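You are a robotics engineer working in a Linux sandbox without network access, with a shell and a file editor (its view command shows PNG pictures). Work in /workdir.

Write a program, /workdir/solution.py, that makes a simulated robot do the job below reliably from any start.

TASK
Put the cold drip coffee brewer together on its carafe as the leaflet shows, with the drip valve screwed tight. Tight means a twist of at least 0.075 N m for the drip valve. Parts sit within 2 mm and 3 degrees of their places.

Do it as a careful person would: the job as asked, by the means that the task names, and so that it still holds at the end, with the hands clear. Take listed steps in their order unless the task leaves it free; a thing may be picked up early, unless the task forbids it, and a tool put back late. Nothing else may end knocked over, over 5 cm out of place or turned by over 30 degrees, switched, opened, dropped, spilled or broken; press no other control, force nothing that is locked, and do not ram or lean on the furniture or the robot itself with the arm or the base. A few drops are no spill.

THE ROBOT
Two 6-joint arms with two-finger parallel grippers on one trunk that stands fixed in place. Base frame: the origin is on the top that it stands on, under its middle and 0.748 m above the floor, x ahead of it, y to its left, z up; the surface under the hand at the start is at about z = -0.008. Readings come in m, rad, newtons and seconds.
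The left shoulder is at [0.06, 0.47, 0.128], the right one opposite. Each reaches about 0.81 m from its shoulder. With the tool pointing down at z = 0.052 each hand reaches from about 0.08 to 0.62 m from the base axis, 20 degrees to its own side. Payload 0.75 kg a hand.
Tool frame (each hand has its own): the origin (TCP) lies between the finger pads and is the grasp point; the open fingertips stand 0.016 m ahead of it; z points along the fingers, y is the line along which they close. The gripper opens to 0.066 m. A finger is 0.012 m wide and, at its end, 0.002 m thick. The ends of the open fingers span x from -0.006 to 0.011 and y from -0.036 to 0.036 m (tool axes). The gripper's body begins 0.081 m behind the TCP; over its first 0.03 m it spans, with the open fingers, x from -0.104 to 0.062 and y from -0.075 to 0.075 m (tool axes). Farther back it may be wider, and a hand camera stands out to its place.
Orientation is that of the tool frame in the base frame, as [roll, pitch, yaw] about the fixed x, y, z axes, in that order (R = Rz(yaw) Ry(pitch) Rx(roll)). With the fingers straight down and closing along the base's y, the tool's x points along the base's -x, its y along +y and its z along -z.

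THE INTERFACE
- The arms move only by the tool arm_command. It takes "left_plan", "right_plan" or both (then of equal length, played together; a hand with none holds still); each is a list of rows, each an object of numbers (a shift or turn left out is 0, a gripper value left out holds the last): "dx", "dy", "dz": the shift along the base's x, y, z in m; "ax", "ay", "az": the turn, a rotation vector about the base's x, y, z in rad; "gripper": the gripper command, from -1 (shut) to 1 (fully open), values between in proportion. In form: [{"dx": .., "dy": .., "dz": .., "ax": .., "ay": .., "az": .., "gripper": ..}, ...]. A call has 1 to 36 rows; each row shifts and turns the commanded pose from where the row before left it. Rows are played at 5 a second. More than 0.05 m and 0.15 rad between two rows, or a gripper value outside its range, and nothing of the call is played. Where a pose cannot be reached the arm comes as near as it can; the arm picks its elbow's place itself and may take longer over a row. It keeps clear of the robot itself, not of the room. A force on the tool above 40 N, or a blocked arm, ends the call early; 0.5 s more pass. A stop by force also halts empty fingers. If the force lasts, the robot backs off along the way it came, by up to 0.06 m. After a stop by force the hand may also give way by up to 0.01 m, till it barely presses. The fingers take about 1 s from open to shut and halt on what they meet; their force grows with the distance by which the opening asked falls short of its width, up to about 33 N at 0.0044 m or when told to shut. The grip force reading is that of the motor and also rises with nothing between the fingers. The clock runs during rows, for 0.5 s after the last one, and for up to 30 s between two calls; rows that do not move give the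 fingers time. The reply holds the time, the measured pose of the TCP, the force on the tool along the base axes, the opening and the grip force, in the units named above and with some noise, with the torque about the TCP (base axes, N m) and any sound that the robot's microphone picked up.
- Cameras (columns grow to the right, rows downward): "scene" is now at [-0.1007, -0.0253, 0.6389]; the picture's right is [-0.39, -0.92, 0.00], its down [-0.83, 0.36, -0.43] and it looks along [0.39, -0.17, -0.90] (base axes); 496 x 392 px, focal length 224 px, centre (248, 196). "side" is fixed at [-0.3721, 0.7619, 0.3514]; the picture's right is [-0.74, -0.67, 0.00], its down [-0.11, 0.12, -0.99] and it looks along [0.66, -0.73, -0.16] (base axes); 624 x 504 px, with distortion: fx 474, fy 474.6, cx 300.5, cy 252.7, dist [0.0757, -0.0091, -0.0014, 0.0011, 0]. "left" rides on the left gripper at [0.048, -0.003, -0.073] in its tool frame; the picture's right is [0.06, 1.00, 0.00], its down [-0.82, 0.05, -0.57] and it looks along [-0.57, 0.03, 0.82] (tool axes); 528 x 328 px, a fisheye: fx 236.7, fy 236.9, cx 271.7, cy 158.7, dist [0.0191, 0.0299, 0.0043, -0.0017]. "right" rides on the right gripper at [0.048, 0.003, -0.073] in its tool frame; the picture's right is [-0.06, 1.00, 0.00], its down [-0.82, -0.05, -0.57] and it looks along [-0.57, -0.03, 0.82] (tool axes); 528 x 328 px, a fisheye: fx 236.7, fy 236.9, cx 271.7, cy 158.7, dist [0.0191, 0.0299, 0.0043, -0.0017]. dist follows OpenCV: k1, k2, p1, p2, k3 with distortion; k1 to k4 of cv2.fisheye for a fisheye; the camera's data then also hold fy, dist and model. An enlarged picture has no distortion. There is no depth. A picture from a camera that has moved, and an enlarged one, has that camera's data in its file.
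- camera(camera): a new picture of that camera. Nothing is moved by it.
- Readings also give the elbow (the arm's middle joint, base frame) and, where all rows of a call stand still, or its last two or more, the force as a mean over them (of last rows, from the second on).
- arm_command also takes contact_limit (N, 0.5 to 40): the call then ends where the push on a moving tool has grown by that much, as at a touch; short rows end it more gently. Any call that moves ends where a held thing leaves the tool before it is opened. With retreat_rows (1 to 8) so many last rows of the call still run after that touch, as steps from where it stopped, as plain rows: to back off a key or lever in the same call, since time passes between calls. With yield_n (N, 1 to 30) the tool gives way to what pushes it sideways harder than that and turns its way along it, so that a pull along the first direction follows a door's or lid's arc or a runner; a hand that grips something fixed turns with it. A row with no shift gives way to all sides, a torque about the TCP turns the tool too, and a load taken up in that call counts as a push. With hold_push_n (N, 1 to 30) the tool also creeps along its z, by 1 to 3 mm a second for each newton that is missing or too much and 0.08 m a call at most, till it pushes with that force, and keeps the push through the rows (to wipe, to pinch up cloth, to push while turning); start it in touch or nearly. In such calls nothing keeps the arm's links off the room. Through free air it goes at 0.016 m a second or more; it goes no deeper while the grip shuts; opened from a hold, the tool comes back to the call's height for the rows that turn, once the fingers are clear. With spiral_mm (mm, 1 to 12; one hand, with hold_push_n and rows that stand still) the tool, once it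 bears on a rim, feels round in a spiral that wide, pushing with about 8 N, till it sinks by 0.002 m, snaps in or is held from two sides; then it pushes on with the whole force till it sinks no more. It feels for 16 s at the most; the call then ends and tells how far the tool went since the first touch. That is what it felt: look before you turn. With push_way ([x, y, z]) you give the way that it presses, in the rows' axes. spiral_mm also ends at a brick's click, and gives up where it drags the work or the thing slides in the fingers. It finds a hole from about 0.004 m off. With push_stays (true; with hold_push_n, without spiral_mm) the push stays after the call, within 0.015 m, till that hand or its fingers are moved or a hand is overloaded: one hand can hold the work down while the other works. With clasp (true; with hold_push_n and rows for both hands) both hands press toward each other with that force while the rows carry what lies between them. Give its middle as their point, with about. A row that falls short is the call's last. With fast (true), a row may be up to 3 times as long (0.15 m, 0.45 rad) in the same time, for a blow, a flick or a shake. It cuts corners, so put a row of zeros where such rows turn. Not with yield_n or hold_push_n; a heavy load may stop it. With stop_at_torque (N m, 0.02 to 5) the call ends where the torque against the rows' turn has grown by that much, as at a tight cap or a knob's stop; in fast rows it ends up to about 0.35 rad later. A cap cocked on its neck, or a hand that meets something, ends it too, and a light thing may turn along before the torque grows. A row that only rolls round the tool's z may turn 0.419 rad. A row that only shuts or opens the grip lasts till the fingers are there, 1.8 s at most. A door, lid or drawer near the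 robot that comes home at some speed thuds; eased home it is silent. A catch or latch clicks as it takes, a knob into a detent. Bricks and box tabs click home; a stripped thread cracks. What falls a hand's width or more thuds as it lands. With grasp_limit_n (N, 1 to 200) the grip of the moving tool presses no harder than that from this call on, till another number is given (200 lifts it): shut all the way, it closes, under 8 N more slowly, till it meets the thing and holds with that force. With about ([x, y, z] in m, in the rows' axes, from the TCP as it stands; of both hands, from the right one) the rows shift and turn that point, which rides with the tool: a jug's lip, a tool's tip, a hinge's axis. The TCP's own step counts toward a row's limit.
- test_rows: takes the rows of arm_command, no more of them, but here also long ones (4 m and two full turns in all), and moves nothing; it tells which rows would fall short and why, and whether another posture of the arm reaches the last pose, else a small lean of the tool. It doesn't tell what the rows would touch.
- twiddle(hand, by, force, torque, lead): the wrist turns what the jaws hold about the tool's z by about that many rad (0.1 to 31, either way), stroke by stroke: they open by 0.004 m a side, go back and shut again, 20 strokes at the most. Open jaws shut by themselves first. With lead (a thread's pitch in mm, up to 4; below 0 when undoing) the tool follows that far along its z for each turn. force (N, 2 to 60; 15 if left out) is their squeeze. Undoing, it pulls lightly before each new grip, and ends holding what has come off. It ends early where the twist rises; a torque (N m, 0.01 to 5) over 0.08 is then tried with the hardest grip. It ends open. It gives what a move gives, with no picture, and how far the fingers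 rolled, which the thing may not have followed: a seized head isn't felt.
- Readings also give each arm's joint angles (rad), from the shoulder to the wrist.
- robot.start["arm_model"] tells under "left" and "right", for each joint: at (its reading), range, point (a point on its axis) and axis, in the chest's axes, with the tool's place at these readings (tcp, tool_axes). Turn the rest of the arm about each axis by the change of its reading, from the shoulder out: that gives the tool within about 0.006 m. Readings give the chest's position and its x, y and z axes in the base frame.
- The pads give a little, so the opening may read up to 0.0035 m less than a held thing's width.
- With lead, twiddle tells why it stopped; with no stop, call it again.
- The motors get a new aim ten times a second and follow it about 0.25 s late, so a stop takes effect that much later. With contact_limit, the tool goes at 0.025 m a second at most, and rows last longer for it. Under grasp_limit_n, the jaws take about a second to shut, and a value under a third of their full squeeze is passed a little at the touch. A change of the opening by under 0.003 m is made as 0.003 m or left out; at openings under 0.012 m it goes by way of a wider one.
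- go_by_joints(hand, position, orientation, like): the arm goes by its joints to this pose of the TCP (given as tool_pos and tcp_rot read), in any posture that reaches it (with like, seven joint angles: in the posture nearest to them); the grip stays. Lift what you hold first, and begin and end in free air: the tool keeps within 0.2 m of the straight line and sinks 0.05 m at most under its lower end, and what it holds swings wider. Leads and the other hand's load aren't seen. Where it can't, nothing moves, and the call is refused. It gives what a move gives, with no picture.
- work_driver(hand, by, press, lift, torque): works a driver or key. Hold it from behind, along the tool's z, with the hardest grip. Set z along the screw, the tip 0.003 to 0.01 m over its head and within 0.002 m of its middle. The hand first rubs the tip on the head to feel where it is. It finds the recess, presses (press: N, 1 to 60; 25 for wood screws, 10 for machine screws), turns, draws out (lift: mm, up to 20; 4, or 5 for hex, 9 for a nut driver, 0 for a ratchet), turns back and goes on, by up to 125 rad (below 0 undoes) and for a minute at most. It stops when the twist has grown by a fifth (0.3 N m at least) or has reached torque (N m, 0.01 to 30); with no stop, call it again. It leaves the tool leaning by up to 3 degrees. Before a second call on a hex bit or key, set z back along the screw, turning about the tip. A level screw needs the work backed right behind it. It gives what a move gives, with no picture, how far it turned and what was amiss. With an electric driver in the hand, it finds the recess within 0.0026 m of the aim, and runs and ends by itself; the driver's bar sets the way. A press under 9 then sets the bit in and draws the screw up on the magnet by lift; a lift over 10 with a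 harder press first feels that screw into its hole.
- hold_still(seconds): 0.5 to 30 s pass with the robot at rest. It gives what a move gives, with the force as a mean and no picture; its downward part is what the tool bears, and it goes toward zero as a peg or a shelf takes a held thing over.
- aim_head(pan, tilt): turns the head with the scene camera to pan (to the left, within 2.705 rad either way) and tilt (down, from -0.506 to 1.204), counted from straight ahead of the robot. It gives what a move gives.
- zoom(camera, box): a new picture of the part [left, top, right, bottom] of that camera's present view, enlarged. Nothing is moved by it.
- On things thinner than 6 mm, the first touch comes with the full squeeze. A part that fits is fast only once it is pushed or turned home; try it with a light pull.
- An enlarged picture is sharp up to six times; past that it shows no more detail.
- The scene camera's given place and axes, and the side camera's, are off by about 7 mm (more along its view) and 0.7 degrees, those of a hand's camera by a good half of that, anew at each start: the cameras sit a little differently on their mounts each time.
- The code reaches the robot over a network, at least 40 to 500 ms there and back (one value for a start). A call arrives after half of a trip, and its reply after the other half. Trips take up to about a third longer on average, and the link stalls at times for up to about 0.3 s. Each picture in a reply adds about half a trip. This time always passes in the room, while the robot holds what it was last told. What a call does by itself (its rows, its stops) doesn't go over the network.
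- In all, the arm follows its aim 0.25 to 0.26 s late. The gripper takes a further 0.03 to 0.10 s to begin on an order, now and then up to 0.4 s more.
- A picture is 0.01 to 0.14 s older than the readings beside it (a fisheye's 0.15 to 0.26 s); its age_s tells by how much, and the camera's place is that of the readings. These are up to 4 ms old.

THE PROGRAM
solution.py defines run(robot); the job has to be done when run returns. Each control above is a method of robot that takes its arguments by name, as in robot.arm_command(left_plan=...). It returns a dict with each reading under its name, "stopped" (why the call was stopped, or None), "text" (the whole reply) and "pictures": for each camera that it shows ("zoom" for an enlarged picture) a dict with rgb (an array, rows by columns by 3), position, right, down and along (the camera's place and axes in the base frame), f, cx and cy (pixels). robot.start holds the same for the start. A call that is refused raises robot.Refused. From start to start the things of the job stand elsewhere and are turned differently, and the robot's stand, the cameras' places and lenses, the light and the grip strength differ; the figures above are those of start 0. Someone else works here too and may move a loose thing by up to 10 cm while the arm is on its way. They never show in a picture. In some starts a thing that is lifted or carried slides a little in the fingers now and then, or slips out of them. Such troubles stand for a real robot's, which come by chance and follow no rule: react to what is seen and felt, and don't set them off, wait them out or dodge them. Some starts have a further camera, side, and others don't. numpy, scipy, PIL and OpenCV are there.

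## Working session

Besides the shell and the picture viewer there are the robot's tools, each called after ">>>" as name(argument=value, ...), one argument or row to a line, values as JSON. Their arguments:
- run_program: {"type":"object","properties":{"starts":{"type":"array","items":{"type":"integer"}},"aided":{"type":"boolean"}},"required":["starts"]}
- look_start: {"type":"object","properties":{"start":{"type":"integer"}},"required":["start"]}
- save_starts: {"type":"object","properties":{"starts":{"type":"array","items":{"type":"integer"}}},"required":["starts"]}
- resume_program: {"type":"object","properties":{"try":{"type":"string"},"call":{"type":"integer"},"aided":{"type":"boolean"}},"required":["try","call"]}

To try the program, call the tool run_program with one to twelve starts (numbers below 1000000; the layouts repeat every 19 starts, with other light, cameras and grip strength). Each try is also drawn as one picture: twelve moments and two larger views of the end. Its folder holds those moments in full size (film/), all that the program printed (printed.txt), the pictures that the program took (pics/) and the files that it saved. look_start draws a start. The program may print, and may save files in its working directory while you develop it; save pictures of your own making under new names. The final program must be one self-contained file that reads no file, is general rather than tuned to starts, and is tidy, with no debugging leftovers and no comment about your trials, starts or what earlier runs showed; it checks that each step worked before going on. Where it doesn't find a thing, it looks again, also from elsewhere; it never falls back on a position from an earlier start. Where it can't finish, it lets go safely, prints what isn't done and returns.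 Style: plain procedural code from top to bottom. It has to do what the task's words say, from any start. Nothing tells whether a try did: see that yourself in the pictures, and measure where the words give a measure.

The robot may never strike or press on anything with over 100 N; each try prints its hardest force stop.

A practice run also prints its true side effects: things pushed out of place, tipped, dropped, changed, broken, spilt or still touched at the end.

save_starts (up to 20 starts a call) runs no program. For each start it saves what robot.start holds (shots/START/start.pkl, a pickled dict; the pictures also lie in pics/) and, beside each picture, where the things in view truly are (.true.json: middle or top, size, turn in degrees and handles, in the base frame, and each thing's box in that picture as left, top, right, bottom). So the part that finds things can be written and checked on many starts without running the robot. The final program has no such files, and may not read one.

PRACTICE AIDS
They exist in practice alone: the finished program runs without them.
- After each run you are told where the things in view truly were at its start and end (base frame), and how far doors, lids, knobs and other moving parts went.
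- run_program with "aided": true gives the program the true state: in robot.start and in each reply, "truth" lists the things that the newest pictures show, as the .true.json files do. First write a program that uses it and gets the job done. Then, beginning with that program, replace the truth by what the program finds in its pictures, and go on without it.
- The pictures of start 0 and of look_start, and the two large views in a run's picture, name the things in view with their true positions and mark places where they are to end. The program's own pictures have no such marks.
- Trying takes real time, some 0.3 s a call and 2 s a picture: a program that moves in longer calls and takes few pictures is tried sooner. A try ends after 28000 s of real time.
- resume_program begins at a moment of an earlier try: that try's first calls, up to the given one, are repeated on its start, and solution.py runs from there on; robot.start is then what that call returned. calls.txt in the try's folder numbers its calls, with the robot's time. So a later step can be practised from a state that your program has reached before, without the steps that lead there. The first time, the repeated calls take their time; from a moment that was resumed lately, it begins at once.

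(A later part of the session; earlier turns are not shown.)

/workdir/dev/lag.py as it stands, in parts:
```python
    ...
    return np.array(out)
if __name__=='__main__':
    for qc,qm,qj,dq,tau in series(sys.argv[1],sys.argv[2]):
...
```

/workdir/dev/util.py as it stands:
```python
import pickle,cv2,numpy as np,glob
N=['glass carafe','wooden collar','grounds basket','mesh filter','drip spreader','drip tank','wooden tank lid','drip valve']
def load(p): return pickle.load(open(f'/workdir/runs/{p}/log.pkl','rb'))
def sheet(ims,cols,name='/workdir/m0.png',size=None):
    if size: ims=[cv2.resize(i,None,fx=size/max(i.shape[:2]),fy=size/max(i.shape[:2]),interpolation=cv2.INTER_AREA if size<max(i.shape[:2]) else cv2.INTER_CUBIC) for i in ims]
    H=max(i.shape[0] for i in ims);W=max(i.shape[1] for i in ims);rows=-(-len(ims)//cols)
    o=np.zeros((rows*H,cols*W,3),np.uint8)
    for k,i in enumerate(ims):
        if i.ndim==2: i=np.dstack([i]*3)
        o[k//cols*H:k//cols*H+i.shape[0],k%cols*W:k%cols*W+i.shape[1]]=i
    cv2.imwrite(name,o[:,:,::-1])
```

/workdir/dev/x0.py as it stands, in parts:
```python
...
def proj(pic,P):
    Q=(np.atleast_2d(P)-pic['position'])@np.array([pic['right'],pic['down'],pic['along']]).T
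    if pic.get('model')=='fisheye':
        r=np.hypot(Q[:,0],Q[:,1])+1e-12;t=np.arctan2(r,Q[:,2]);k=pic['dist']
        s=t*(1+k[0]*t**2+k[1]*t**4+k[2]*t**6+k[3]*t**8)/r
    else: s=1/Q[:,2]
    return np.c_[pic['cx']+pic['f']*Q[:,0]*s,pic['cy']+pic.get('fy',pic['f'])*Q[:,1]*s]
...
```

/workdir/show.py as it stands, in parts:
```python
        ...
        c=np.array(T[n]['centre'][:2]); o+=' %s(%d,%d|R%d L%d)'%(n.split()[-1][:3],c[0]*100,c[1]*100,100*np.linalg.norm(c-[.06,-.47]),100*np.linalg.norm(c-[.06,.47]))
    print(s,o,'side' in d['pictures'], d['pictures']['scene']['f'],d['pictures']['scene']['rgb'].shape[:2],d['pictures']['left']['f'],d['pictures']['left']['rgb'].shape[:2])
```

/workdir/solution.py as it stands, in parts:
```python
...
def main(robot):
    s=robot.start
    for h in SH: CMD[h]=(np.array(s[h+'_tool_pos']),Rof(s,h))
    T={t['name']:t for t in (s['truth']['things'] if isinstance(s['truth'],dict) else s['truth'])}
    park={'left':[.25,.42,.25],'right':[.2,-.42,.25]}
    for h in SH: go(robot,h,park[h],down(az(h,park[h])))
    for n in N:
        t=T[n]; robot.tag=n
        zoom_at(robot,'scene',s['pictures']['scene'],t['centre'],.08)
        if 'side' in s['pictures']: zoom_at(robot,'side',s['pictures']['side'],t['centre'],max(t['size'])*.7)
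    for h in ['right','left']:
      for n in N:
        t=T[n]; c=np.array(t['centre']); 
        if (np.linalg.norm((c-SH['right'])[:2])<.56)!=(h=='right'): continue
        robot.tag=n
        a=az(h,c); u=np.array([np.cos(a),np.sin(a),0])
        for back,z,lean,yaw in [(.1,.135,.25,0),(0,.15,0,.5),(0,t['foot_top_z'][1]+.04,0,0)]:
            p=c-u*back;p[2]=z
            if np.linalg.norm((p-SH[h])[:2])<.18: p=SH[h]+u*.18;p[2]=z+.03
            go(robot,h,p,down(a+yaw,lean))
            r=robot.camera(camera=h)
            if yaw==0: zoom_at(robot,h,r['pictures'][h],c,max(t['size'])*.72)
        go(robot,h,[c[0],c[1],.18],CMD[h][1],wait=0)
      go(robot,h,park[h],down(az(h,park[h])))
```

View /workdir/m0.png

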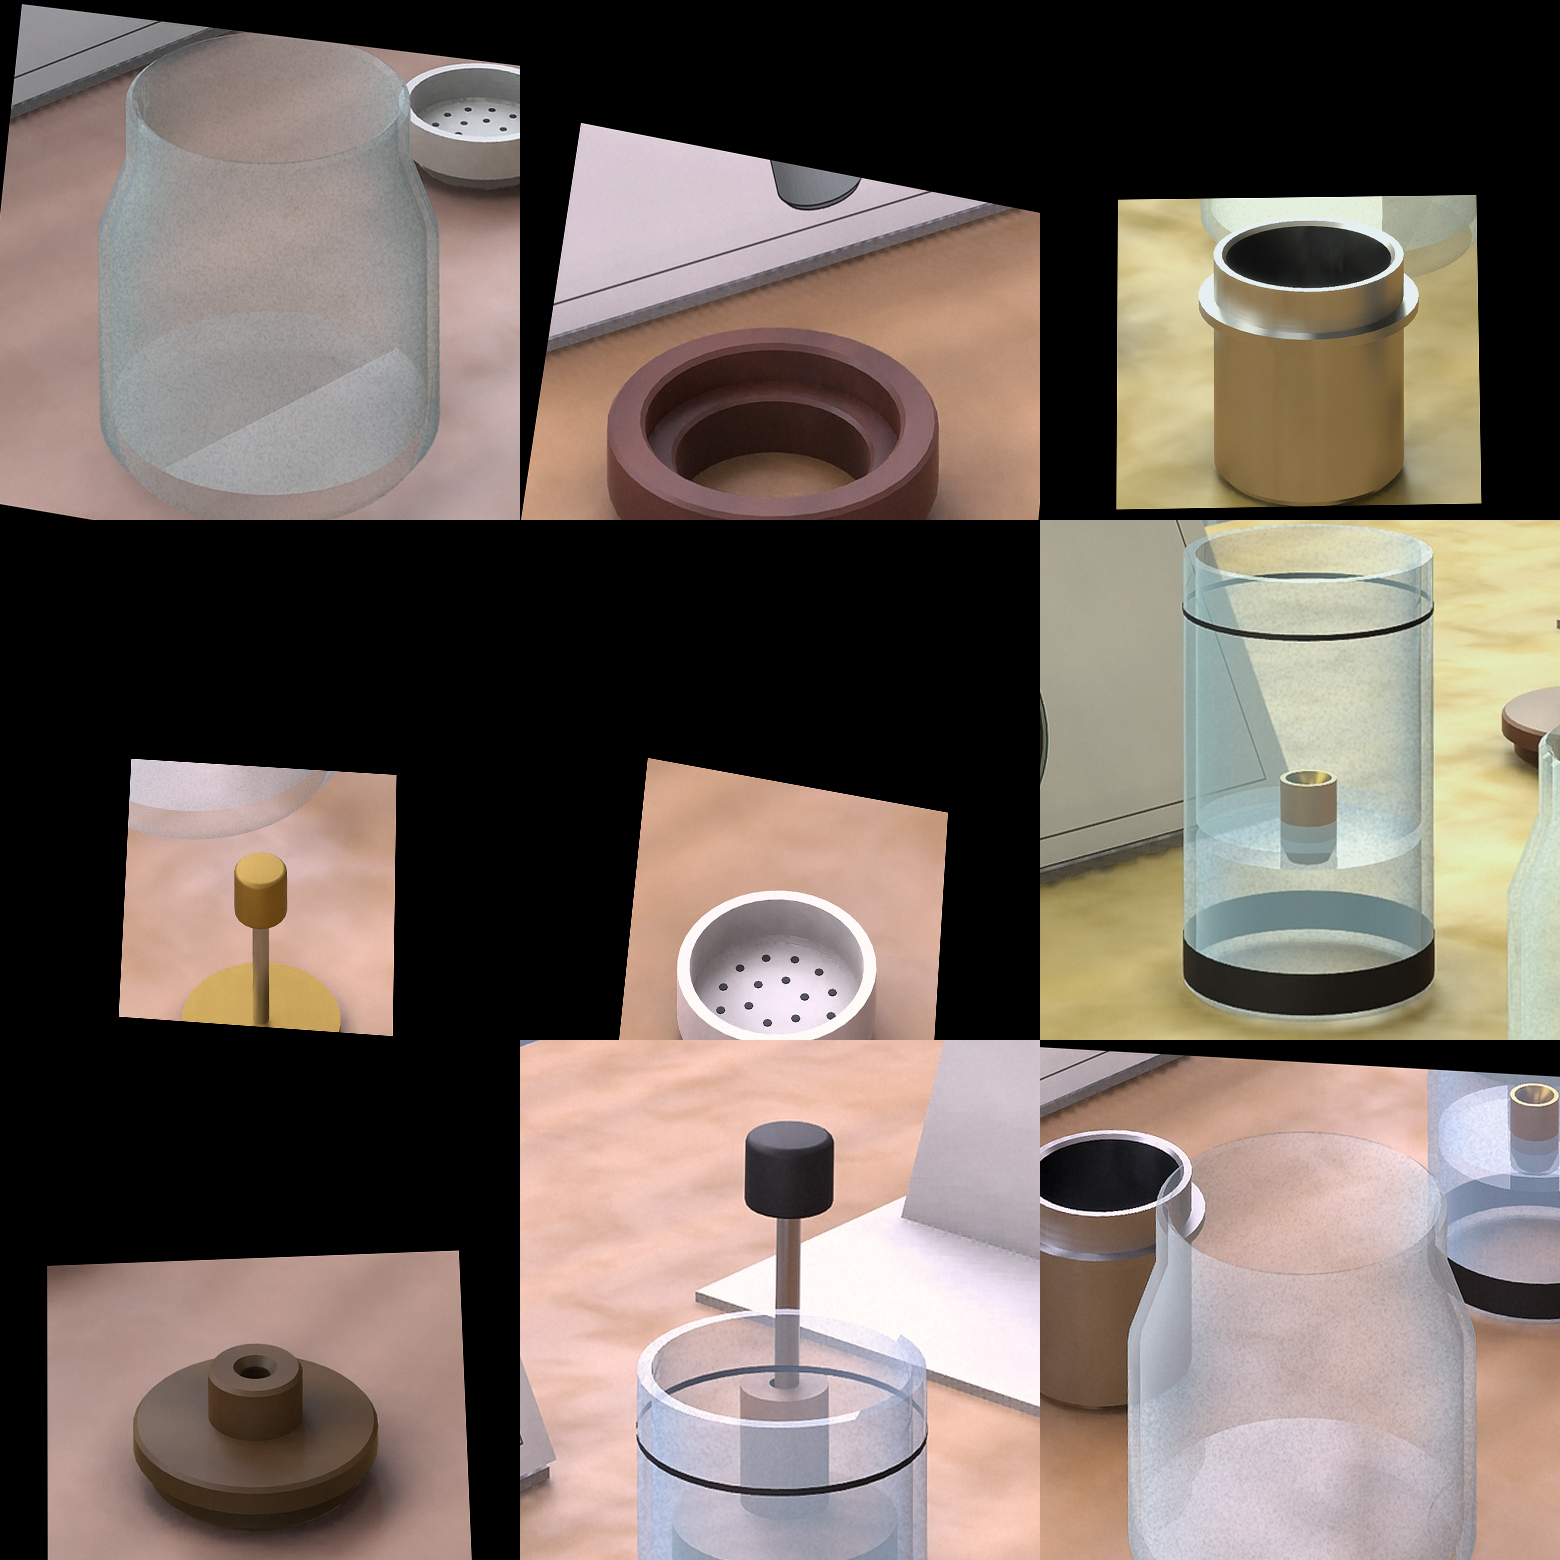

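```bash
cd /workdir/dev; cat > vis.py <<'E'
import cv2, numpy as np
from scipy.spatial.transform import Rotation
MM=0.001
SOLID={
 'collar':[[(24.2,0),(29,0),(31.7,3),(31.7,8),(41,8),(41,21.5),(39.5,23),(33.3,23),(31.7,21.4),(31.7,14),(25.5,14),(24.2,12.7),(24.2,0)]],
 'basket':[[(0,0),(21,0),(23.5,2.5),(23.5,40),(27,40),(27,42),(23.5,42),(23.5,52),(22,52),(20.5,50.5),(20.5,3),(0,3)]],
 'filter':[[(0,0),(18.5,0),(19.5,1),(19.5,3),(2,3),(2,28),(6.5,28),(6.5,39.5),(0,40)]],
 'spreader':[[(0,0),(18,0),(19.8,2),(19.8,5),(24.5,5),(24.5,17),(21.5,17),(21.5,7),(0,7)]],
 'lid':[[(3.6,0),(25,0),(27.3,2.5),(27.3,8),(31,8),(31,13),(30,14),(11.5,14),(11.5,25),(10.5,26),(5.4,26),(3.6,24),(3.6,0)]],
 'valve':[[(0,0),(2,0),(3,2),(3,85),(11,85),(11,102.3),(0,103)]],
 'stand':[[(0,0),(28,0),(28,10),(11,10),(11,45),(0,45)]],
 'tank':[[(3.5,34),(7,34),(7,52),(5.7,52),(3.5,49),(3.5,34)],[(31,1.5),(31.1,1.5),(31.1,10.5),(31,10.5),(31,1.5)]],
 'carafe':[],
}
GLASS={
 'carafe':[[(40,0),(43,4),(43,52),(35.5,68),(35.5,85)],[(40,4)]],
 'tank':[[(31,10.5),(31,106),(28,106)],[(31,92.6)],[(31,91.4)],[(28,38)]],
}
def rot(v): return Rotation.from_rotvec(v).as_matrix()
def rotvec(R): return Rotation.from_matrix(R).as_rotvec()
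def frame(p=(0,0,0),R=np.eye(3)):
    T=np.eye(4);T[:3,:3]=R;T[:3,3]=p;return T
def apply(T,P): return P@T[:3,:3].T+T[:3,3]
inv=np.linalg.inv
def nudge(T,shift,turn=(0,0,0)): return frame(T[:3,3]+shift,rot(turn)@T[:3,:3])
def make_view(pic):
    im=cv2.GaussianBlur(np.sqrt(pic['rgb'].astype(np.float32)+10)*22,(0,0),0.8)
    v=dict(pic,image=im,pose=frame(pic['position'],Rotation.from_matrix(np.array([pic['right'],pic['down'],pic['along']]).T).as_matrix()))
    v['clear']=np.ones(im.shape[:2],np.uint8)
    return v
def project(view,Q):
    if view.get('model')=='fisheye':
        r=np.hypot(Q[...,0],Q[...,1])+1e-12;t=np.arctan2(r,Q[...,2]);k=view['dist']
        s=t*(1+k[0]*t**2+k[1]*t**4+k[2]*t**6+k[3]*t**8)/r
        s=np.where(t>1.25,1e5,s)
    else: s=1/np.maximum(Q[...,2],1e-3)
    return np.stack([view['cx']-.5+view['f']*Q[...,0]*s,view['cy']-.5+view.get('fy',view['f'])*Q[...,1]*s],-1)
def outline(name,eye,piece=0.008):
    """pieces (n,4,3) in part frame, probes (n,3), ids"""
    pts,probes,ids=[],[],[]
    rho,az=np.hypot(eye[0],eye[1]),np.arctan2(eye[1],eye[0])
    for k,prof in enumerate(SOLID.get(name,[])+GLASS.get(name,[])):
        prof=np.array(prof,float)*MM
        d=np.diff(prof,axis=0);L=np.linalg.norm(d,axis=1);nrm=np.c_[d[:,1],-d[:,0]]/L[:,None]
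        closed=len(prof)>2 and np.allclose(prof[0],prof[-1])
        for i,(r,z) in enumerate(prof[:len(prof)-closed]):
            if r==0 or (i and L[i-1]<.0003): continue
            out=sum(nrm[j] for j in (i-1,i) if (j>=0 or closed) and j<len(nrm))+np.zeros(2)
            n=int(np.clip(2*np.pi*r/piece,10,28))
            a=az+(np.arange(n*4)+.5).reshape(n,4)*np.pi/2/n;m=a.mean(1)
            pts.append(np.stack([r*np.cos(a),r*np.sin(a),z+0*a],-1))
            r2,z2=prof[i]+out*5e-5
            probes.append(np.c_[r2*np.cos(m),r2*np.sin(m),z2+0*m]);ids+=[(k,i,0.)]*n
        for i,(nr,nz) in enumerate(nrm):
            if abs(nr)<.3 or L[i]<.0025: continue
            c=(nr*prof[i,0]+nz*(prof[i,1]-eye[2]))/(nr*rho)
            if abs(c)>.98: continue
            n=int(np.ceil(L[i]/piece*1.5));t=(np.arange(n*4)+.5).reshape(n,4)/(4*n)
            r,z=prof[i,0]+t*d[i,0],prof[i,1]+t*d[i,1]
            for a in (az+np.arccos(c),az-np.arccos(c)):
                P=np.stack([r*np.cos(a),r*np.sin(a),z],-1);pts.append(P)
                probes.append(P.mean(1)+1e-4*np.array([nr*np.cos(a),nr*np.sin(a),nz]));ids+=[(k,i,x) for x in t.mean(1)]
    return np.concatenate(pts),np.concatenate(probes),np.array(ids)
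def hidden_by(name,eye,P):
    hid=np.zeros(len(P),bool);D=eye-P
    with np.errstate(all='ignore'):
      for prof in SOLID.get(name,[]):
        prof=np.array(prof,float)*MM
        for (r0,z0),(r1,z1) in zip(prof[:-1],prof[1:]):
            if z0==z1:
                t=(z0-P[:,2])/D[:,2];r=np.hypot(P[:,0]+t*D[:,0],P[:,1]+t*D[:,1])
                hid|=(t>0)&(t<1)&((r-r0)*(r-r1)<0)
                continue
            s=(r1-r0)/(z1-z0);u=r0+s*(P[:,2]-z0);w=s*D[:,2]
            a=D[:,0]**2+D[:,1]**2-w*w;b=P[:,0]*D[:,0]+P[:,1]*D[:,1]-u*w;c=P[:,0]**2+P[:,1]**2-u*u
            root=np.sqrt(b*b-a*c)
            for t in ((-b+root)/a,(-b-root)/a):
                z=P[:,2]+t*D[:,2];hid|=(t>0)&(t<1)&((z-z0)*(z-z1)<0)
    return hid
def visible_edges(view,things):
    out=[];H,W=view['clear'].shape
    for name,T in things:
        P,probe,ids=outline(name,inv(T)[:3,3])
        probe=apply(T,probe);uv=project(view,apply(T,P))
        ok=((uv>3)&(uv<(W-4,H-4))).all((1,2))&(np.linalg.norm(uv[:,0]-uv[:,-1],axis=1)>.7)
        px=np.clip(np.round(uv),0,(W-1,H-1)).astype(int)
        ok&=view['clear'][px[...,1],px[...,0]].all(1)
        for other,U in things:
            B=inv(U);ok[ok]=~hidden_by(other,B[:3,3],apply(B,probe[ok]))
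        out.append((P[ok],ids[ok]))
    return out
def normals(uv):
    t=np.gradient(uv,axis=1);t/=np.linalg.norm(t,axis=2,keepdims=True)+1e-9
    return np.stack([t[...,1],-t[...,0]],-1)
def edge_peaks(view,uv,reach):
    s=np.arange(-reach-1,reach+1.01,.5)
    at=uv[:,:,None,:]+normals(uv)[:,:,None,:]*s[:,None]
    prof=cv2.remap(view['image'],at.reshape(-1,len(s),2).astype(np.float32),None,cv2.INTER_CUBIC,borderMode=cv2.BORDER_REPLICATE).reshape(len(uv),-1,len(s),3).mean(1)
    g=np.linalg.norm(prof[:,2:]-prof[:,:-2],axis=2)
    a,b,c=g[:,:-2],g[:,1:-1],g[:,2:]
    peak=(b>a)&(b>=c)
    off=s[2:-2]+.25*np.clip((a-c)/np.minimum(a+c-2*b,-1e-6),-1,1)
    return off,peak*b*b/(b*b+16)
def fit(layout,sigma,widths=(8,6,4,3,2,1.5,1,.8,.8),x=None,dbg=None):
    sigma=np.array(sigma,float);x=np.zeros(len(sigma)) if x is None else np.array(x,float)
    for width in widths:
        now=layout(x);moved=[layout(x+e*1e-5) for e in np.eye(len(x))]
        J,OFF,STR,WHO,UV,ID=[],[],[],[],[],[]
        for i,(view,things) in enumerate(now):
            for j,(P,ids) in enumerate(visible_edges(view,things)):
                if not len(P): continue
                uv=project(view,apply(things[j][1],P));nr=normals(uv)
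                J.append(np.stack([((project(view,apply(m[i][1][j][1],P))-uv)*nr).sum(2).mean(1) for m in moved],1)*1e5)
                o,s=edge_peaks(view,uv,np.ceil(3*width+1));OFF.append(o);STR.append(s);WHO+=[(i,j)]*len(P);UV.append(uv);ID.append(ids)
        J,OFF,STR=map(np.concatenate,(J,OFF,STR));dx=np.zeros(len(x))
        for _ in range(12):
            w=STR*np.exp(-.5*((OFF-(J@dx)[:,None])/width)**2);tot=w.sum(1)+1e-9
            aim=(w*OFF).sum(1)/tot;trust=tot/(tot+.3)
            H=J.T@(J*trust[:,None])/width**2+np.diag(sigma**-2.)
            dx=np.linalg.solve(H,J.T@(trust*aim)/width**2-x/sigma**2)
        x=x+dx
    WHO=np.array(WHO);m=w.max(1)
    score={k:m[(WHO==k).all(1)].mean() for k in set(map(tuple,WHO))}
    if dbg is not None: dbg.update(uv=np.concatenate(UV),who=WHO,m=m,J=J,res=aim-J@dx,trust=trust,ids=np.concatenate(ID),cov=inv(H))
    return x,score
def draw(view,things,dbg=None,i=0,scale=1):
    im=cv2.resize(view['rgb'],None,fx=scale,fy=scale,interpolation=cv2.INTER_CUBIC)
    for (name,T),(P,ids) in zip(things,visible_edges(view,things)):
        if not len(P): continue
        uv=project(view,apply(T,P));o,s=edge_peaks(view,uv,3);m=(s*np.exp(-.5*o**2)).max(1)
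        for q,g in zip(uv,m):
            for p in q[1:3]: cv2.circle(im,tuple(int(c) for c in np.round(((p+.5)*scale-.5)*16)),12,(0,255,0) if g>.4 else (255,0,0),-1,cv2.LINE_AA,4)
    return im
def edge_maps(view,shrink,blur):
    im=cv2.GaussianBlur(cv2.resize(view['image'],None,fx=1/shrink,fy=1/shrink,interpolation=cv2.INTER_AREA),(0,0),.6)
    gx,gy=cv2.Sobel(im,-1,1,0)/8,cv2.Sobel(im,-1,0,1)/8
    xx,yy,xy=(gx*gx).sum(2),(gy*gy).sum(2),(gx*gy).sum(2)
    norm=cv2.dilate(xx+yy,np.ones((3,3)))+25
    return cv2.GaussianBlur(np.dstack([(xx-yy)/norm,2*xy/norm]),(0,0),blur)
def scan(view,maps,shrink,things,shifts):
    """score of things moved by each camera-frame shift"""
    P=np.concatenate([apply(T,P[:,[0,3]]) for (n,T),(P,_) in zip(things,visible_edges(view,things))])
    if len(P)<5: return np.zeros(len(shifts))
    uv=project(view,P);nr=normals(uv)[:,0]
    at=(project(view,P[:,0][None]*.5+P[:,1][None]*.5+shifts[:,None])+.5)/shrink-.5
    m=cv2.remap(maps,at.astype(np.float32),None,cv2.INTER_LINEAR)
    return (m[...,0]*(nr[:,0]**2-nr[:,1]**2)+m[...,1]*2*nr[:,0]*nr[:,1]).mean(1)
E
cat > t1.py <<'E'
from util import *
from vis import *
import sys,time
np.set_printoptions(suppress=True,linewidth=200,precision=1)
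def short(n): return n.split()[-1]
def truth(tr): return {short(t['name']):frame([t['centre'][0],t['centre'][1],t['foot_top_z'][0]]) for t in tr if t['name'] in N+['valve stand']}
def single(v,name,T,prior=True):
    Tc=inv(v['pose']);d=apply(Tc,T[:3,3])[2]
    shrink=max(1,v['f']/d*.001)
    g=np.mgrid[-25:26,-25:26,-8:9:8].reshape(3,-1).T*.001
    sc=scan(v,edge_maps(v,shrink,1.),shrink,[(name,Tc@T)],g@Tc[:3,:3].T)
    T=nudge(T,g[sc.argmax()])
    lay=lambda x:[(v,[(name,Tc@nudge(T,x[:3],[x[3],x[4],0]))])]
    dbg={};x,s=fit(lay,[.01]*3+[.06]*2,widths=np.r_[np.geomspace(1.5*shrink,1,6),1,1],dbg=dbg)
    return lay(x)[0][1],np.r_[x[:3]+g[sc.argmax()],x[3:]],s[0,0],dbg
if __name__=='__main__':
  L=load(sys.argv[1]);T=truth(L[0][2]['truth']);ims=[]
  for n,k,o,t in L:
    if n=='zoom' and k['camera'] in('left','right'):
        v=make_view(o['pictures']['zoom']);t0=time.time()
        nm=short(t).replace('valve','stand')
        th,x,s,dbg=single(v,nm,T[nm])
        print(nm,k['camera'],x[:3]*1000,np.degrees(x[3:]),round(s,2),np.degrees(np.sqrt(np.diag(dbg['cov']))[3:]),round(time.time()-t0,2))
        ims.append(draw(v,th))
  sheet(ims[::2]+ims[1:2],3)
E
python3 t1.py 004_start6
```

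```text
carafe right [ 4.4 12.   3.8] [ 1.4 -0.7] 0.28 [0.1 0.1] 0.17
carafe right [ 4.  10.8 -7.1] [ 0.8 -0.5] 0.3 [0.1 0.1] 0.09
basket right [4.3 8.6 3.9] [ 1.  -1.4] 0.48 [0.1 0.1] 0.06
basket right [ 2.4  7.9 -2.9] [ 0.9 -1.7] 0.52 [0.1 0.1] 0.06
filter right [ 1.4 14.1  3.3] [ 2.  -1.2] 0.69 [0.2 0.1] 0.04
filter right [-0.5 11.7 -2.7] [ 2.1 -1.3] 0.67 [0.2 0.1] 0.03
tank right [7.  9.6 4. ] [ 1.5 -2.1] 0.63 [0.1 0.1] 0.13
tank right [ 6.1  9.3 -2.4] [ 1.1 -2. ] 0.62 [0.1 0.1] 0.14
lid right [ 5.1 11.3  2.6] [ 1.3 -1.3] 0.55 [0.2 0.2] 0.07
lid right [ 1.8 10.3 -3.8] [ 1.6 -1.6] 0.55 [0.2 0.2] 0.06
stand right [9.3 3.6 0.6] [-1.9  1.7] 0.56 [0.4 0.5] 0.04
stand right [ 4.5  4.2 -3.7] [ 3.4 -3.8] 0.4 [0.3 0.3] 0.04
collar left [-6.3  4.7 -5. ] [0.1 1.6] 0.59 [0.1 0.1] 0.1
collar left [-4.7  6.7 -0.5] [0.3 2. ] 0.57 [0.2 0.2] 0.1
spreader left [-6.1  7.3 -4.2] [0.3 1.5] 0.73 [0.2 0.2] 0.05
spreader left [-3.3  7.8 -0.4] [0.3 1.4] 0.8 [0.3 0.3] 0.05
```

View /workdir/m0.png

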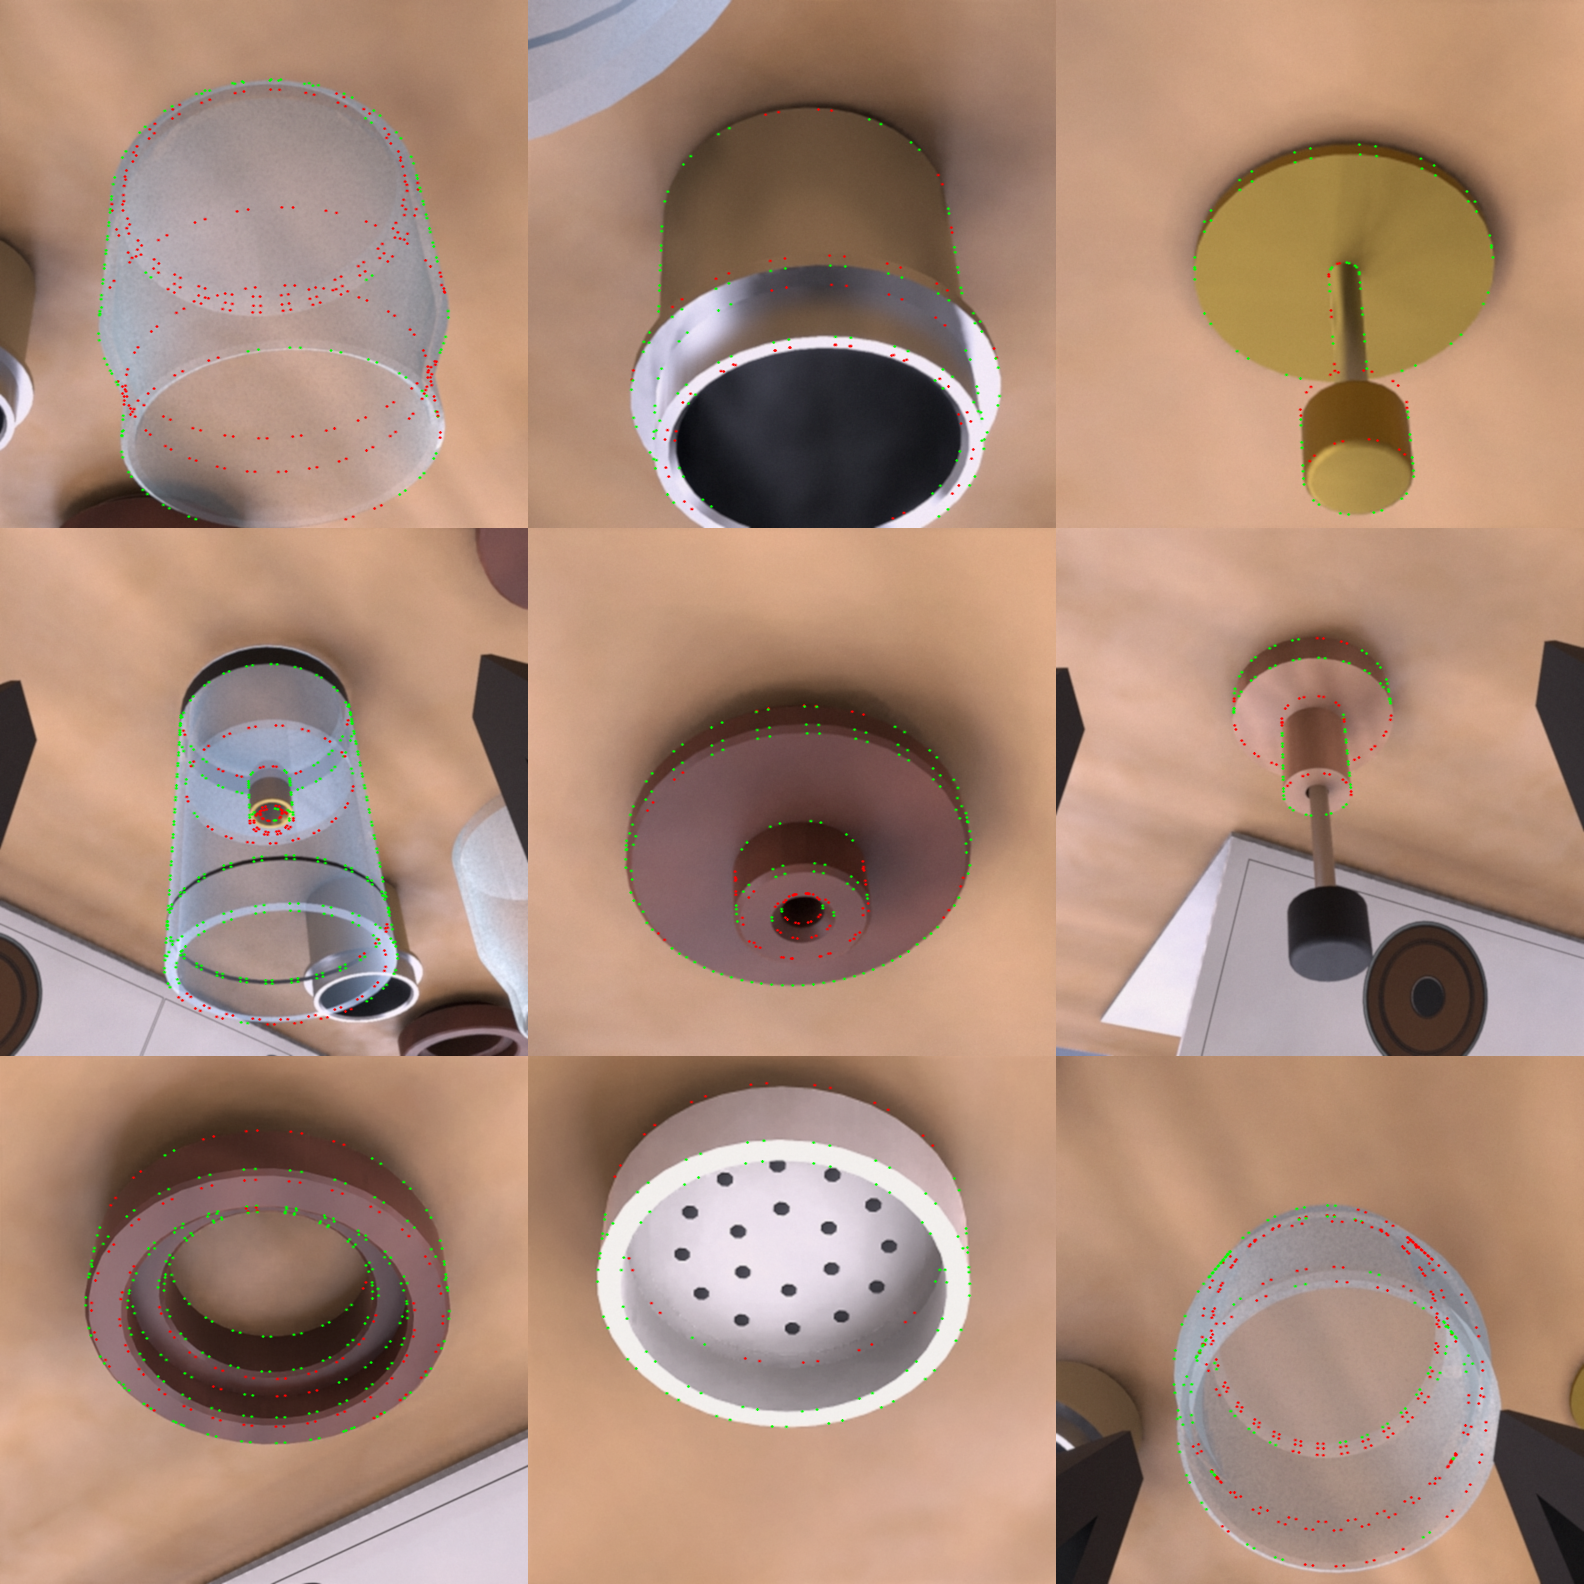

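```bash
cd /workdir/dev; python3 - <<'E'
import re
s=open('vis.py').read()
a=s.index('SOLID={');b=s.index('def rot(')
s=s[:a]+'''SOLID={
 'collar':[[(24.2,0),(29,0),(31.6,3),(31.6,8),(41,8),(41,21.8),(39.8,23),(33.3,23),(31.7,21.4),(31.7,14),(25.5,14),(24.2,12.7),(24.2,0)]],
 'basket':[[(0,0),(21,0),(23.5,2.5),(23.5,40),(27,40),(23.5,43),(23.5,52),(22,52),(20.5,50.5),(20.5,3),(0,3)]],
 'filter':[[(0,0),(18.5,0),(19.5,1),(19.5,3),(2,3),(2,28),(6.09,28.4),(6.5,29.5),(6.5,38.5),(6.1,39.6),(0,40)]],
 'spreader':[[(0,0),(18,0),(19.8,2),(19.8,5.5),(24.5,5.5),(24.5,17),(21.5,17),(21.5,7),(0,7)]],
 'lid':[[(3.6,0),(25,0),(27.3,2.5),(27.3,8),(31,8),(31,13),(30,14),(11.5,14),(11.5,25),(10.5,26),(5.4,26),(3.6,24),(3.6,0)]],
 'valve':[[(0,0),(2,0),(3,2),(3,85),(10.39,85.6),(11,87),(11,101),(10.4,102.4),(0,103)]],
 'stand':[[(0,0),(28,0),(28,11),(11,11),(11,45),(0,45)]],
 'tank':[[(3.5,33),(7,33),(7,50),(5.7,50),(3.5,47),(3.5,33)],[(31.01,1.5),(31.1,1.5),(31.1,10.5),(31.01,10.5),(31.01,1.5)]],
 'carafe':[],
}
GLASS={
 'carafe':[[(40,0),(43,4),(43,52),(35.5,68),(35.5,85),(34.3,85)],[(39.9,5)]],
 'tank':[[(31,11),(31,106),(28,106)],[(31,92.6)],[(31,91.4)],[(28,37)]],
}
SMOOTH={'carafe':[(0,2),(0,3)],'filter':[(0,7),(0,8)],'valve':[(0,5),(0,6)],'tank':[(2,0)]}
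'''+s[b:]
s=s.replace("if r==0 or (i and L[i-1]<.0003): continue","if r==0 or (i and L[i-1]<.0003) or (k,i) in SMOOTH.get(name,[]): continue")
open('vis.py','w').write(s)
E
cat > refine.py <<'E'
from t1 import *
import vis
def refine(nm,items,fixed,iters=8):
    """items: list of [view,T(cam),others]"""
    profs=vis.SOLID[nm]+vis.GLASS.get(nm,[])
    keys=sorted({(a,p[a]) for pr in profs for p in pr for a in (0,1)}); idx={k:i for i,k in enumerate(keys)}
    ref=[[(idx[0,p[0]],idx[1,p[1]]) for p in pr] for pr in profs]
    val=np.array([k[1] for k in keys],float);v0=val.copy()
    sig=np.array([1e-4 if k[1]==0 or k in fixed else .7 for k in keys])
    for it in range(iters):
        H=np.diag(sig**-2.);g=-(val-v0)/sig**2;sc=[];hit={}
        for item in items:
            v,T=item[:2];oth=item[2] if len(item)>2 else [];wd=max(.8,[.6,.5,.4,.3,.25,.2,.2,.2][it]*.001*v['f']/T[2,3])
            lay=lambda x:[(v,[(nm,T@frame(x[:3],rot([x[3],x[4],0])))]+oth)]
            d={};x,s=fit(lay,[.01]*3+[.06]*2,widths=[wd,wd],dbg=d);item[1]=T=lay(x)[0][1][0][1];sc.append(s[0,0])
            x,s=fit(lay,[.01]*3+[.06]*2,widths=[wd],dbg=d)
            P,ids=visible_edges(v,[(nm,T)]+oth)[0];uv=project(v,apply(T,P));nr=normals(uv);n=len(P)
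            rad=P*[1,1,0];rad/=np.linalg.norm(rad,axis=2,keepdims=True)
            D=[((project(v,apply(T,P+e*1e-5))-uv)*nr).sum(2).mean(1)*100 for e in (rad,np.array([0,0,1.]))]
            Jm=np.zeros((len(P),len(val)))
            for r,(k,i,t) in enumerate(ids):
                k,i=int(k),int(i);hit.setdefault((k,i,t>0),[]).append(d['m'][r])
                for a in (0,1):
                    Jm[r,ref[k][i][a]]+=D[a][r]*(1-t)
                    if t: Jm[r,ref[k][i+1][a]]+=D[a][r]*t
            W=d['trust'][:n]/wd**2;J=d['J'][:n];A=Jm.T@(J*W[:,None])
            H+=Jm.T@(Jm*W[:,None])-A@d['cov']@A.T;g+=Jm.T@(W*d['res'][:n])
        val=val+np.linalg.solve(H,g)*1.3
        for pr,rf in zip(profs,ref): pr[:]=[(float(round(val[a],2)),float(round(val[b],2))) for a,b in rf]
    print(nm,profs,np.round(sc,2).tolist());print('   ',{'%d.%d%s'%(k[0],k[1],'L'*int(k[2])):round(float(np.mean(h)),1) for k,h in sorted(hit.items())})
FIX={'carafe':[(0,43),(1,85)],'collar':[(0,41),(1,23)],'basket':[(0,27),(1,52)],'filter':[(1,40),(1,39.6),(0,19.5)],'spreader':[(0,24.5),(1,17)],'lid':[(0,31),(1,26)],'tank':[(0,31),(1,106),(0,31.1),(0,31.01)],'stand':[(0,28),(1,45)],'valve':[(0,11),(1,103),(1,102.4)]}
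if __name__=='__main__':
  items={}
  for run in ['004_start6','004_start7','004_start4']:
    L=load(run);T=truth(L[0][2]['truth'])
    for n,k,o,t in L:
      if n=='zoom':
        v=make_view(o['pictures']['zoom'])
        for nm in [short(t)]+['stand']*(t=='drip valve'):
            th,x,s,dbg=single(v,nm,T[nm])
            if s>.2 and np.abs(x[3:]).max()<.1: items.setdefault(nm,[]).append([v,th[0][1]])
  for nm in items: refine(nm,items[nm],FIX[nm])
  pickle.dump(items,open('items.pkl','wb'))
  sheet([draw(v,[(nm,T)]) for nm in ['carafe'] for v,T in items[nm]][:9],3)
E
python3 refine.py
```

```text
carafe [[(39.65, 0.0), (43.0, 4.5), (43.0, 51.05), (35.22, 70.03), (35.22, 85.0), (34.32, 85.0)], [(39.96, 7.53)]] [0.44, 0.49, 0.47, 0.33, 0.49, 0.47, 0.48, 0.35, 0.48, 0.43, 0.52, 0.36]
    {'0.0': 0.2, '0.0L': 0.6, '0.1': 0.4, '0.1L': 0.7, '0.2L': 0.4, '0.3L': 0.3, '0.4': 0.5, '0.5': 0.5, '1.0': 0.4}
collar [[(24.11, -0.0), (30.0, -0.0), (31.39, 3.8), (31.39, 8.83), (41.0, 8.83), (41.0, 21.93), (40.02, 23.0), (32.86, 23.0), (31.64, 21.74), (31.64, 13.94), (25.17, 13.94), (24.11, 12.96), (24.11, -0.0)]] [0.81, 0.86, 0.84, 0.79, 0.83, 0.86, 0.83, 0.81, 0.85, 0.87]
    {'0.0': 0.9, '0.1': 0.5, '0.2': 0.2, '0.4': 0.7, '0.4L': 0.8, '0.5': 0.9, '0.6': 0.8, '0.7': 0.9, '0.8': 0.9, '0.8L': 0.8, '0.9': 0.7, '0.10': 0.8, '0.11': 0.9, '0.11L': 0.5}
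basket [[(0.0, 0.0), (20.88, 0.0), (23.18, 2.07), (23.18, 40.23), (27.0, 40.23), (23.18, 42.16), (23.18, 52.0), (21.09, 52.0), (20.15, 50.83), (20.15, 3.14), (0.0, 3.14)]] [0.72, 0.65, 0.74, 0.73, 0.76, 0.6, 0.37, 0.74, 0.81, 0.75, 0.84]
    {'0.1': 0.8, '0.1L': 0.9, '0.2': 0.7, '0.2L': 0.8, '0.4': 0.4, '0.5': 0.6, '0.5L': 0.7, '0.6': 0.8, '0.7': 0.8, '0.8': 0.8, '0.8L': 0.8, '0.9': 0.6}
filter [[(0.0, 0.0), (18.36, 0.0), (19.5, 0.88), (19.5, 2.98), (1.9, 2.98), (1.9, 28.0), (5.88, 28.96), (6.42, 29.5), (6.42, 38.5), (6.19, 39.6), (0.0, 40.0)]] [0.87, 0.86, 0.83, 0.82, 0.89, 0.86, 0.87, 0.87, 0.81, 0.82]
    {'0.1': 0.9, '0.2': 0.9, '0.3': 0.9, '0.4': 0.8, '0.4L': 0.8, '0.6': 0.9, '0.7L': 0.9, '0.9': 0.7}
spreader [[(0.0, -0.0), (18.47, -0.0), (19.89, 1.24), (19.89, 5.96), (24.5, 5.96), (24.5, 17.0), (21.35, 17.0), (21.35, 8.01), (0.0, 8.01)]] [0.94, 0.91, 0.89, 0.96, 0.88, 0.91, 0.47, 0.91, 0.88, 0.92]
    {'0.1': 0.9, '0.2': 0.8, '0.4': 0.9, '0.4L': 0.9, '0.5': 0.9, '0.6': 0.9, '0.6L': 0.8, '0.7': 0.6}
tank [[(3.93, 33.4), (6.94, 33.4), (6.94, 50.07), (5.65, 50.07), (3.93, 47.6), (3.93, 33.4)], [(31.01, 2.15), (31.1, 2.15), (31.1, 12.02), (31.01, 12.02), (31.01, 2.15)], [(31.0, 11.0), (31.0, 106.0), (27.86, 106.0)], [(31.0, 93.47)], [(31.0, 92.02)], [(27.86, 36.05)]] [0.79, 0.87, 0.8, 0.7, 0.79, 0.88, 0.35, 0.31, 0.76, 0.87, 0.86, 0.79]
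    {'0.0': 0.3, '0.1': 0.5, '0.1L': 0.8, '0.2': 0.8, '0.3': 0.9, '0.3L': 0.9, '0.4': 0.5, '0.4L': 0.4, '1.0': 0.7, '1.1L': 0.8, '1.2': 0.7, '1.3L': 0.7, '2.0L': 0.8, '2.1': 0.8, '2.2': 0.7, '3.0': 0.8, '4.0': 0.7, '5.0': 0.6}
lid [[(3.77, -0.0), (25.77, -0.0), (27.29, 1.31), (27.29, 6.9), (31.0, 6.9), (31.0, 11.9), (30.02, 13.02), (12.0, 13.02), (12.0, 24.99), (11.0, 26.0), (5.52, 26.0), (3.77, 24.02), (3.77, -0.0)]] [0.84, 0.86, 0.77, 0.75, 0.83, 0.86, 0.86, 0.76, 0.87, 0.9]
    {'0.1': 0.5, '0.2': 0.6, '0.2L': 0.9, '0.4': 0.8, '0.4L': 0.9, '0.5': 0.9, '0.6': 0.8, '0.7': 0.5, '0.7L': 0.9, '0.8': 0.8, '0.9': 0.8, '0.10': 0.9, '0.10L': 0.9, '0.11': 1.0}
valve [[(0.0, 0.0), (2.02, 0.0), (2.95, 0.29), (2.95, 85.0), (10.59, 85.54), (11.0, 87.0), (11.0, 101.0), (10.02, 102.4), (0.0, 103.0)]] [0.64, 0.57, 0.63, 0.4, 0.66, 0.56, 0.31, 0.28, 0.62, 0.71, 0.65, 0.33]
    {'0.1': 0.9, '0.2': 0.4, '0.2L': 0.5, '0.4': 0.8, '0.5L': 0.7, '0.7': 0.6}
stand [[(0.0, -0.0), (28.0, -0.0), (28.0, 11.99), (10.91, 11.99), (10.91, 45.0), (0.0, 45.0)]] [0.45, 0.71, 0.69, 0.34, 0.8, 0.81, 0.23, 0.34, 0.8, 0.81]
    {'0.1': 0.6, '0.1L': 0.7, '0.2': 0.6, '0.3': 0.2, '0.3L': 0.7, '0.4': 0.6}
```

View /workdir/m0.png

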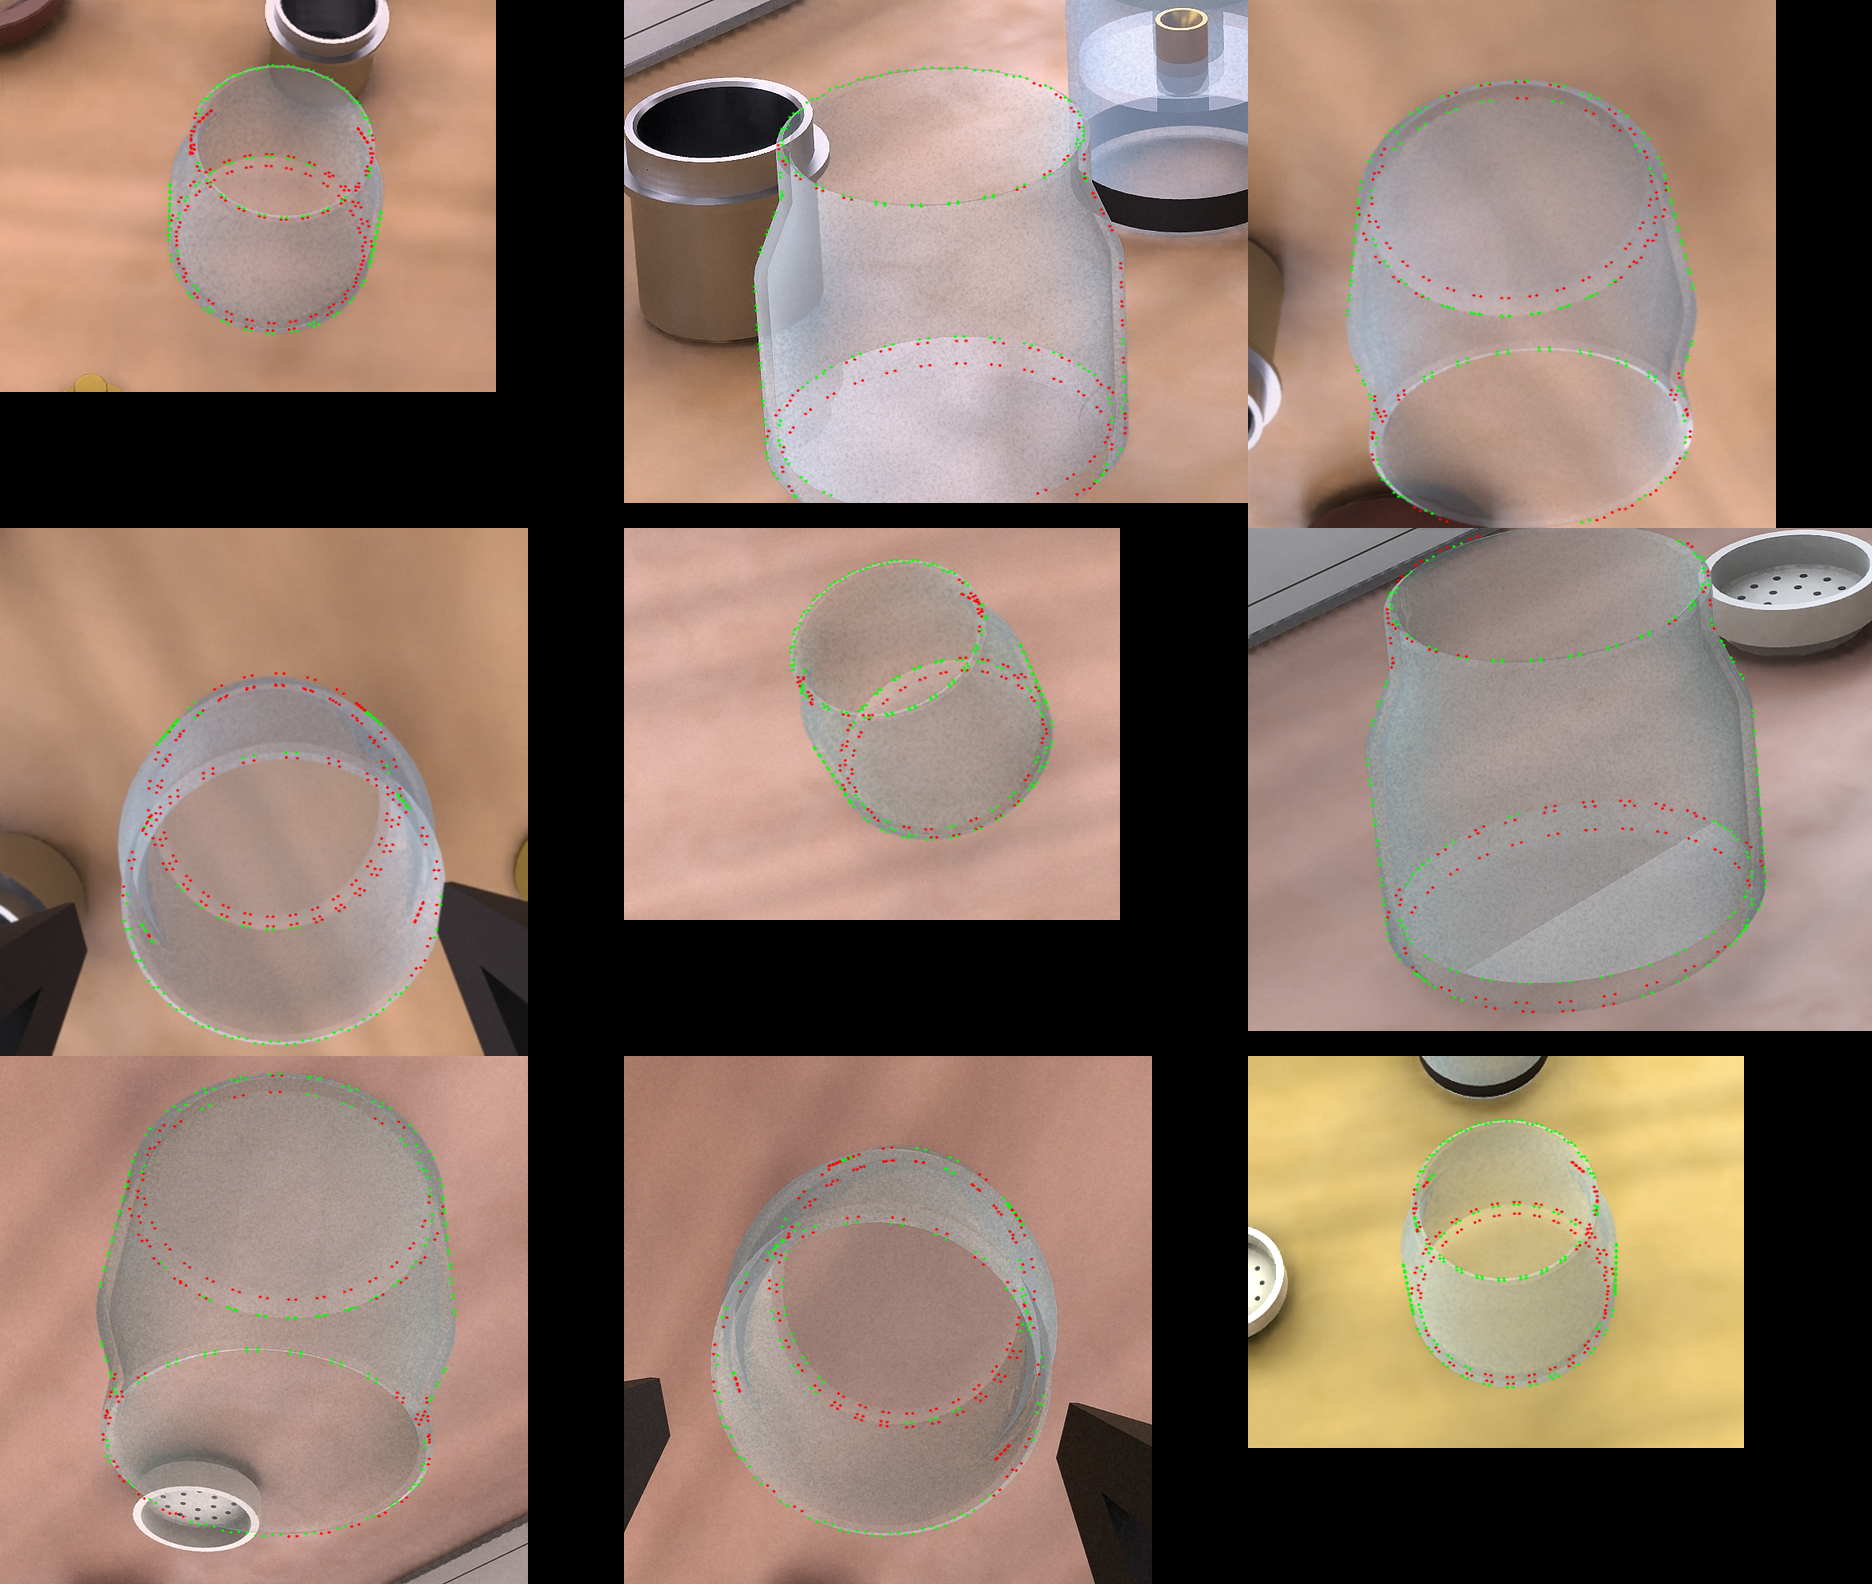

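```bash
cd /workdir/dev; cat > t2.py <<'E'
from t1 import *
items=pickle.load(open('items.pkl','rb'))['carafe']
ims=[]
for i in (3,7,11,2,10,9):
    v,T=items[i]
    im=cv2.GaussianBlur(v['image'],(0,0),1.2)
    y=im.mean(2,keepdims=True);im=y+(im-y)*3
    g=np.sqrt((cv2.Sobel(im,-1,1,0)**2+cv2.Sobel(im,-1,0,1)**2).sum(2))/8
    ims.append(np.clip(g*40,0,255).astype('u1'))
sheet(ims,3)
E
python3 t2.py
```

```text
(no output)
```

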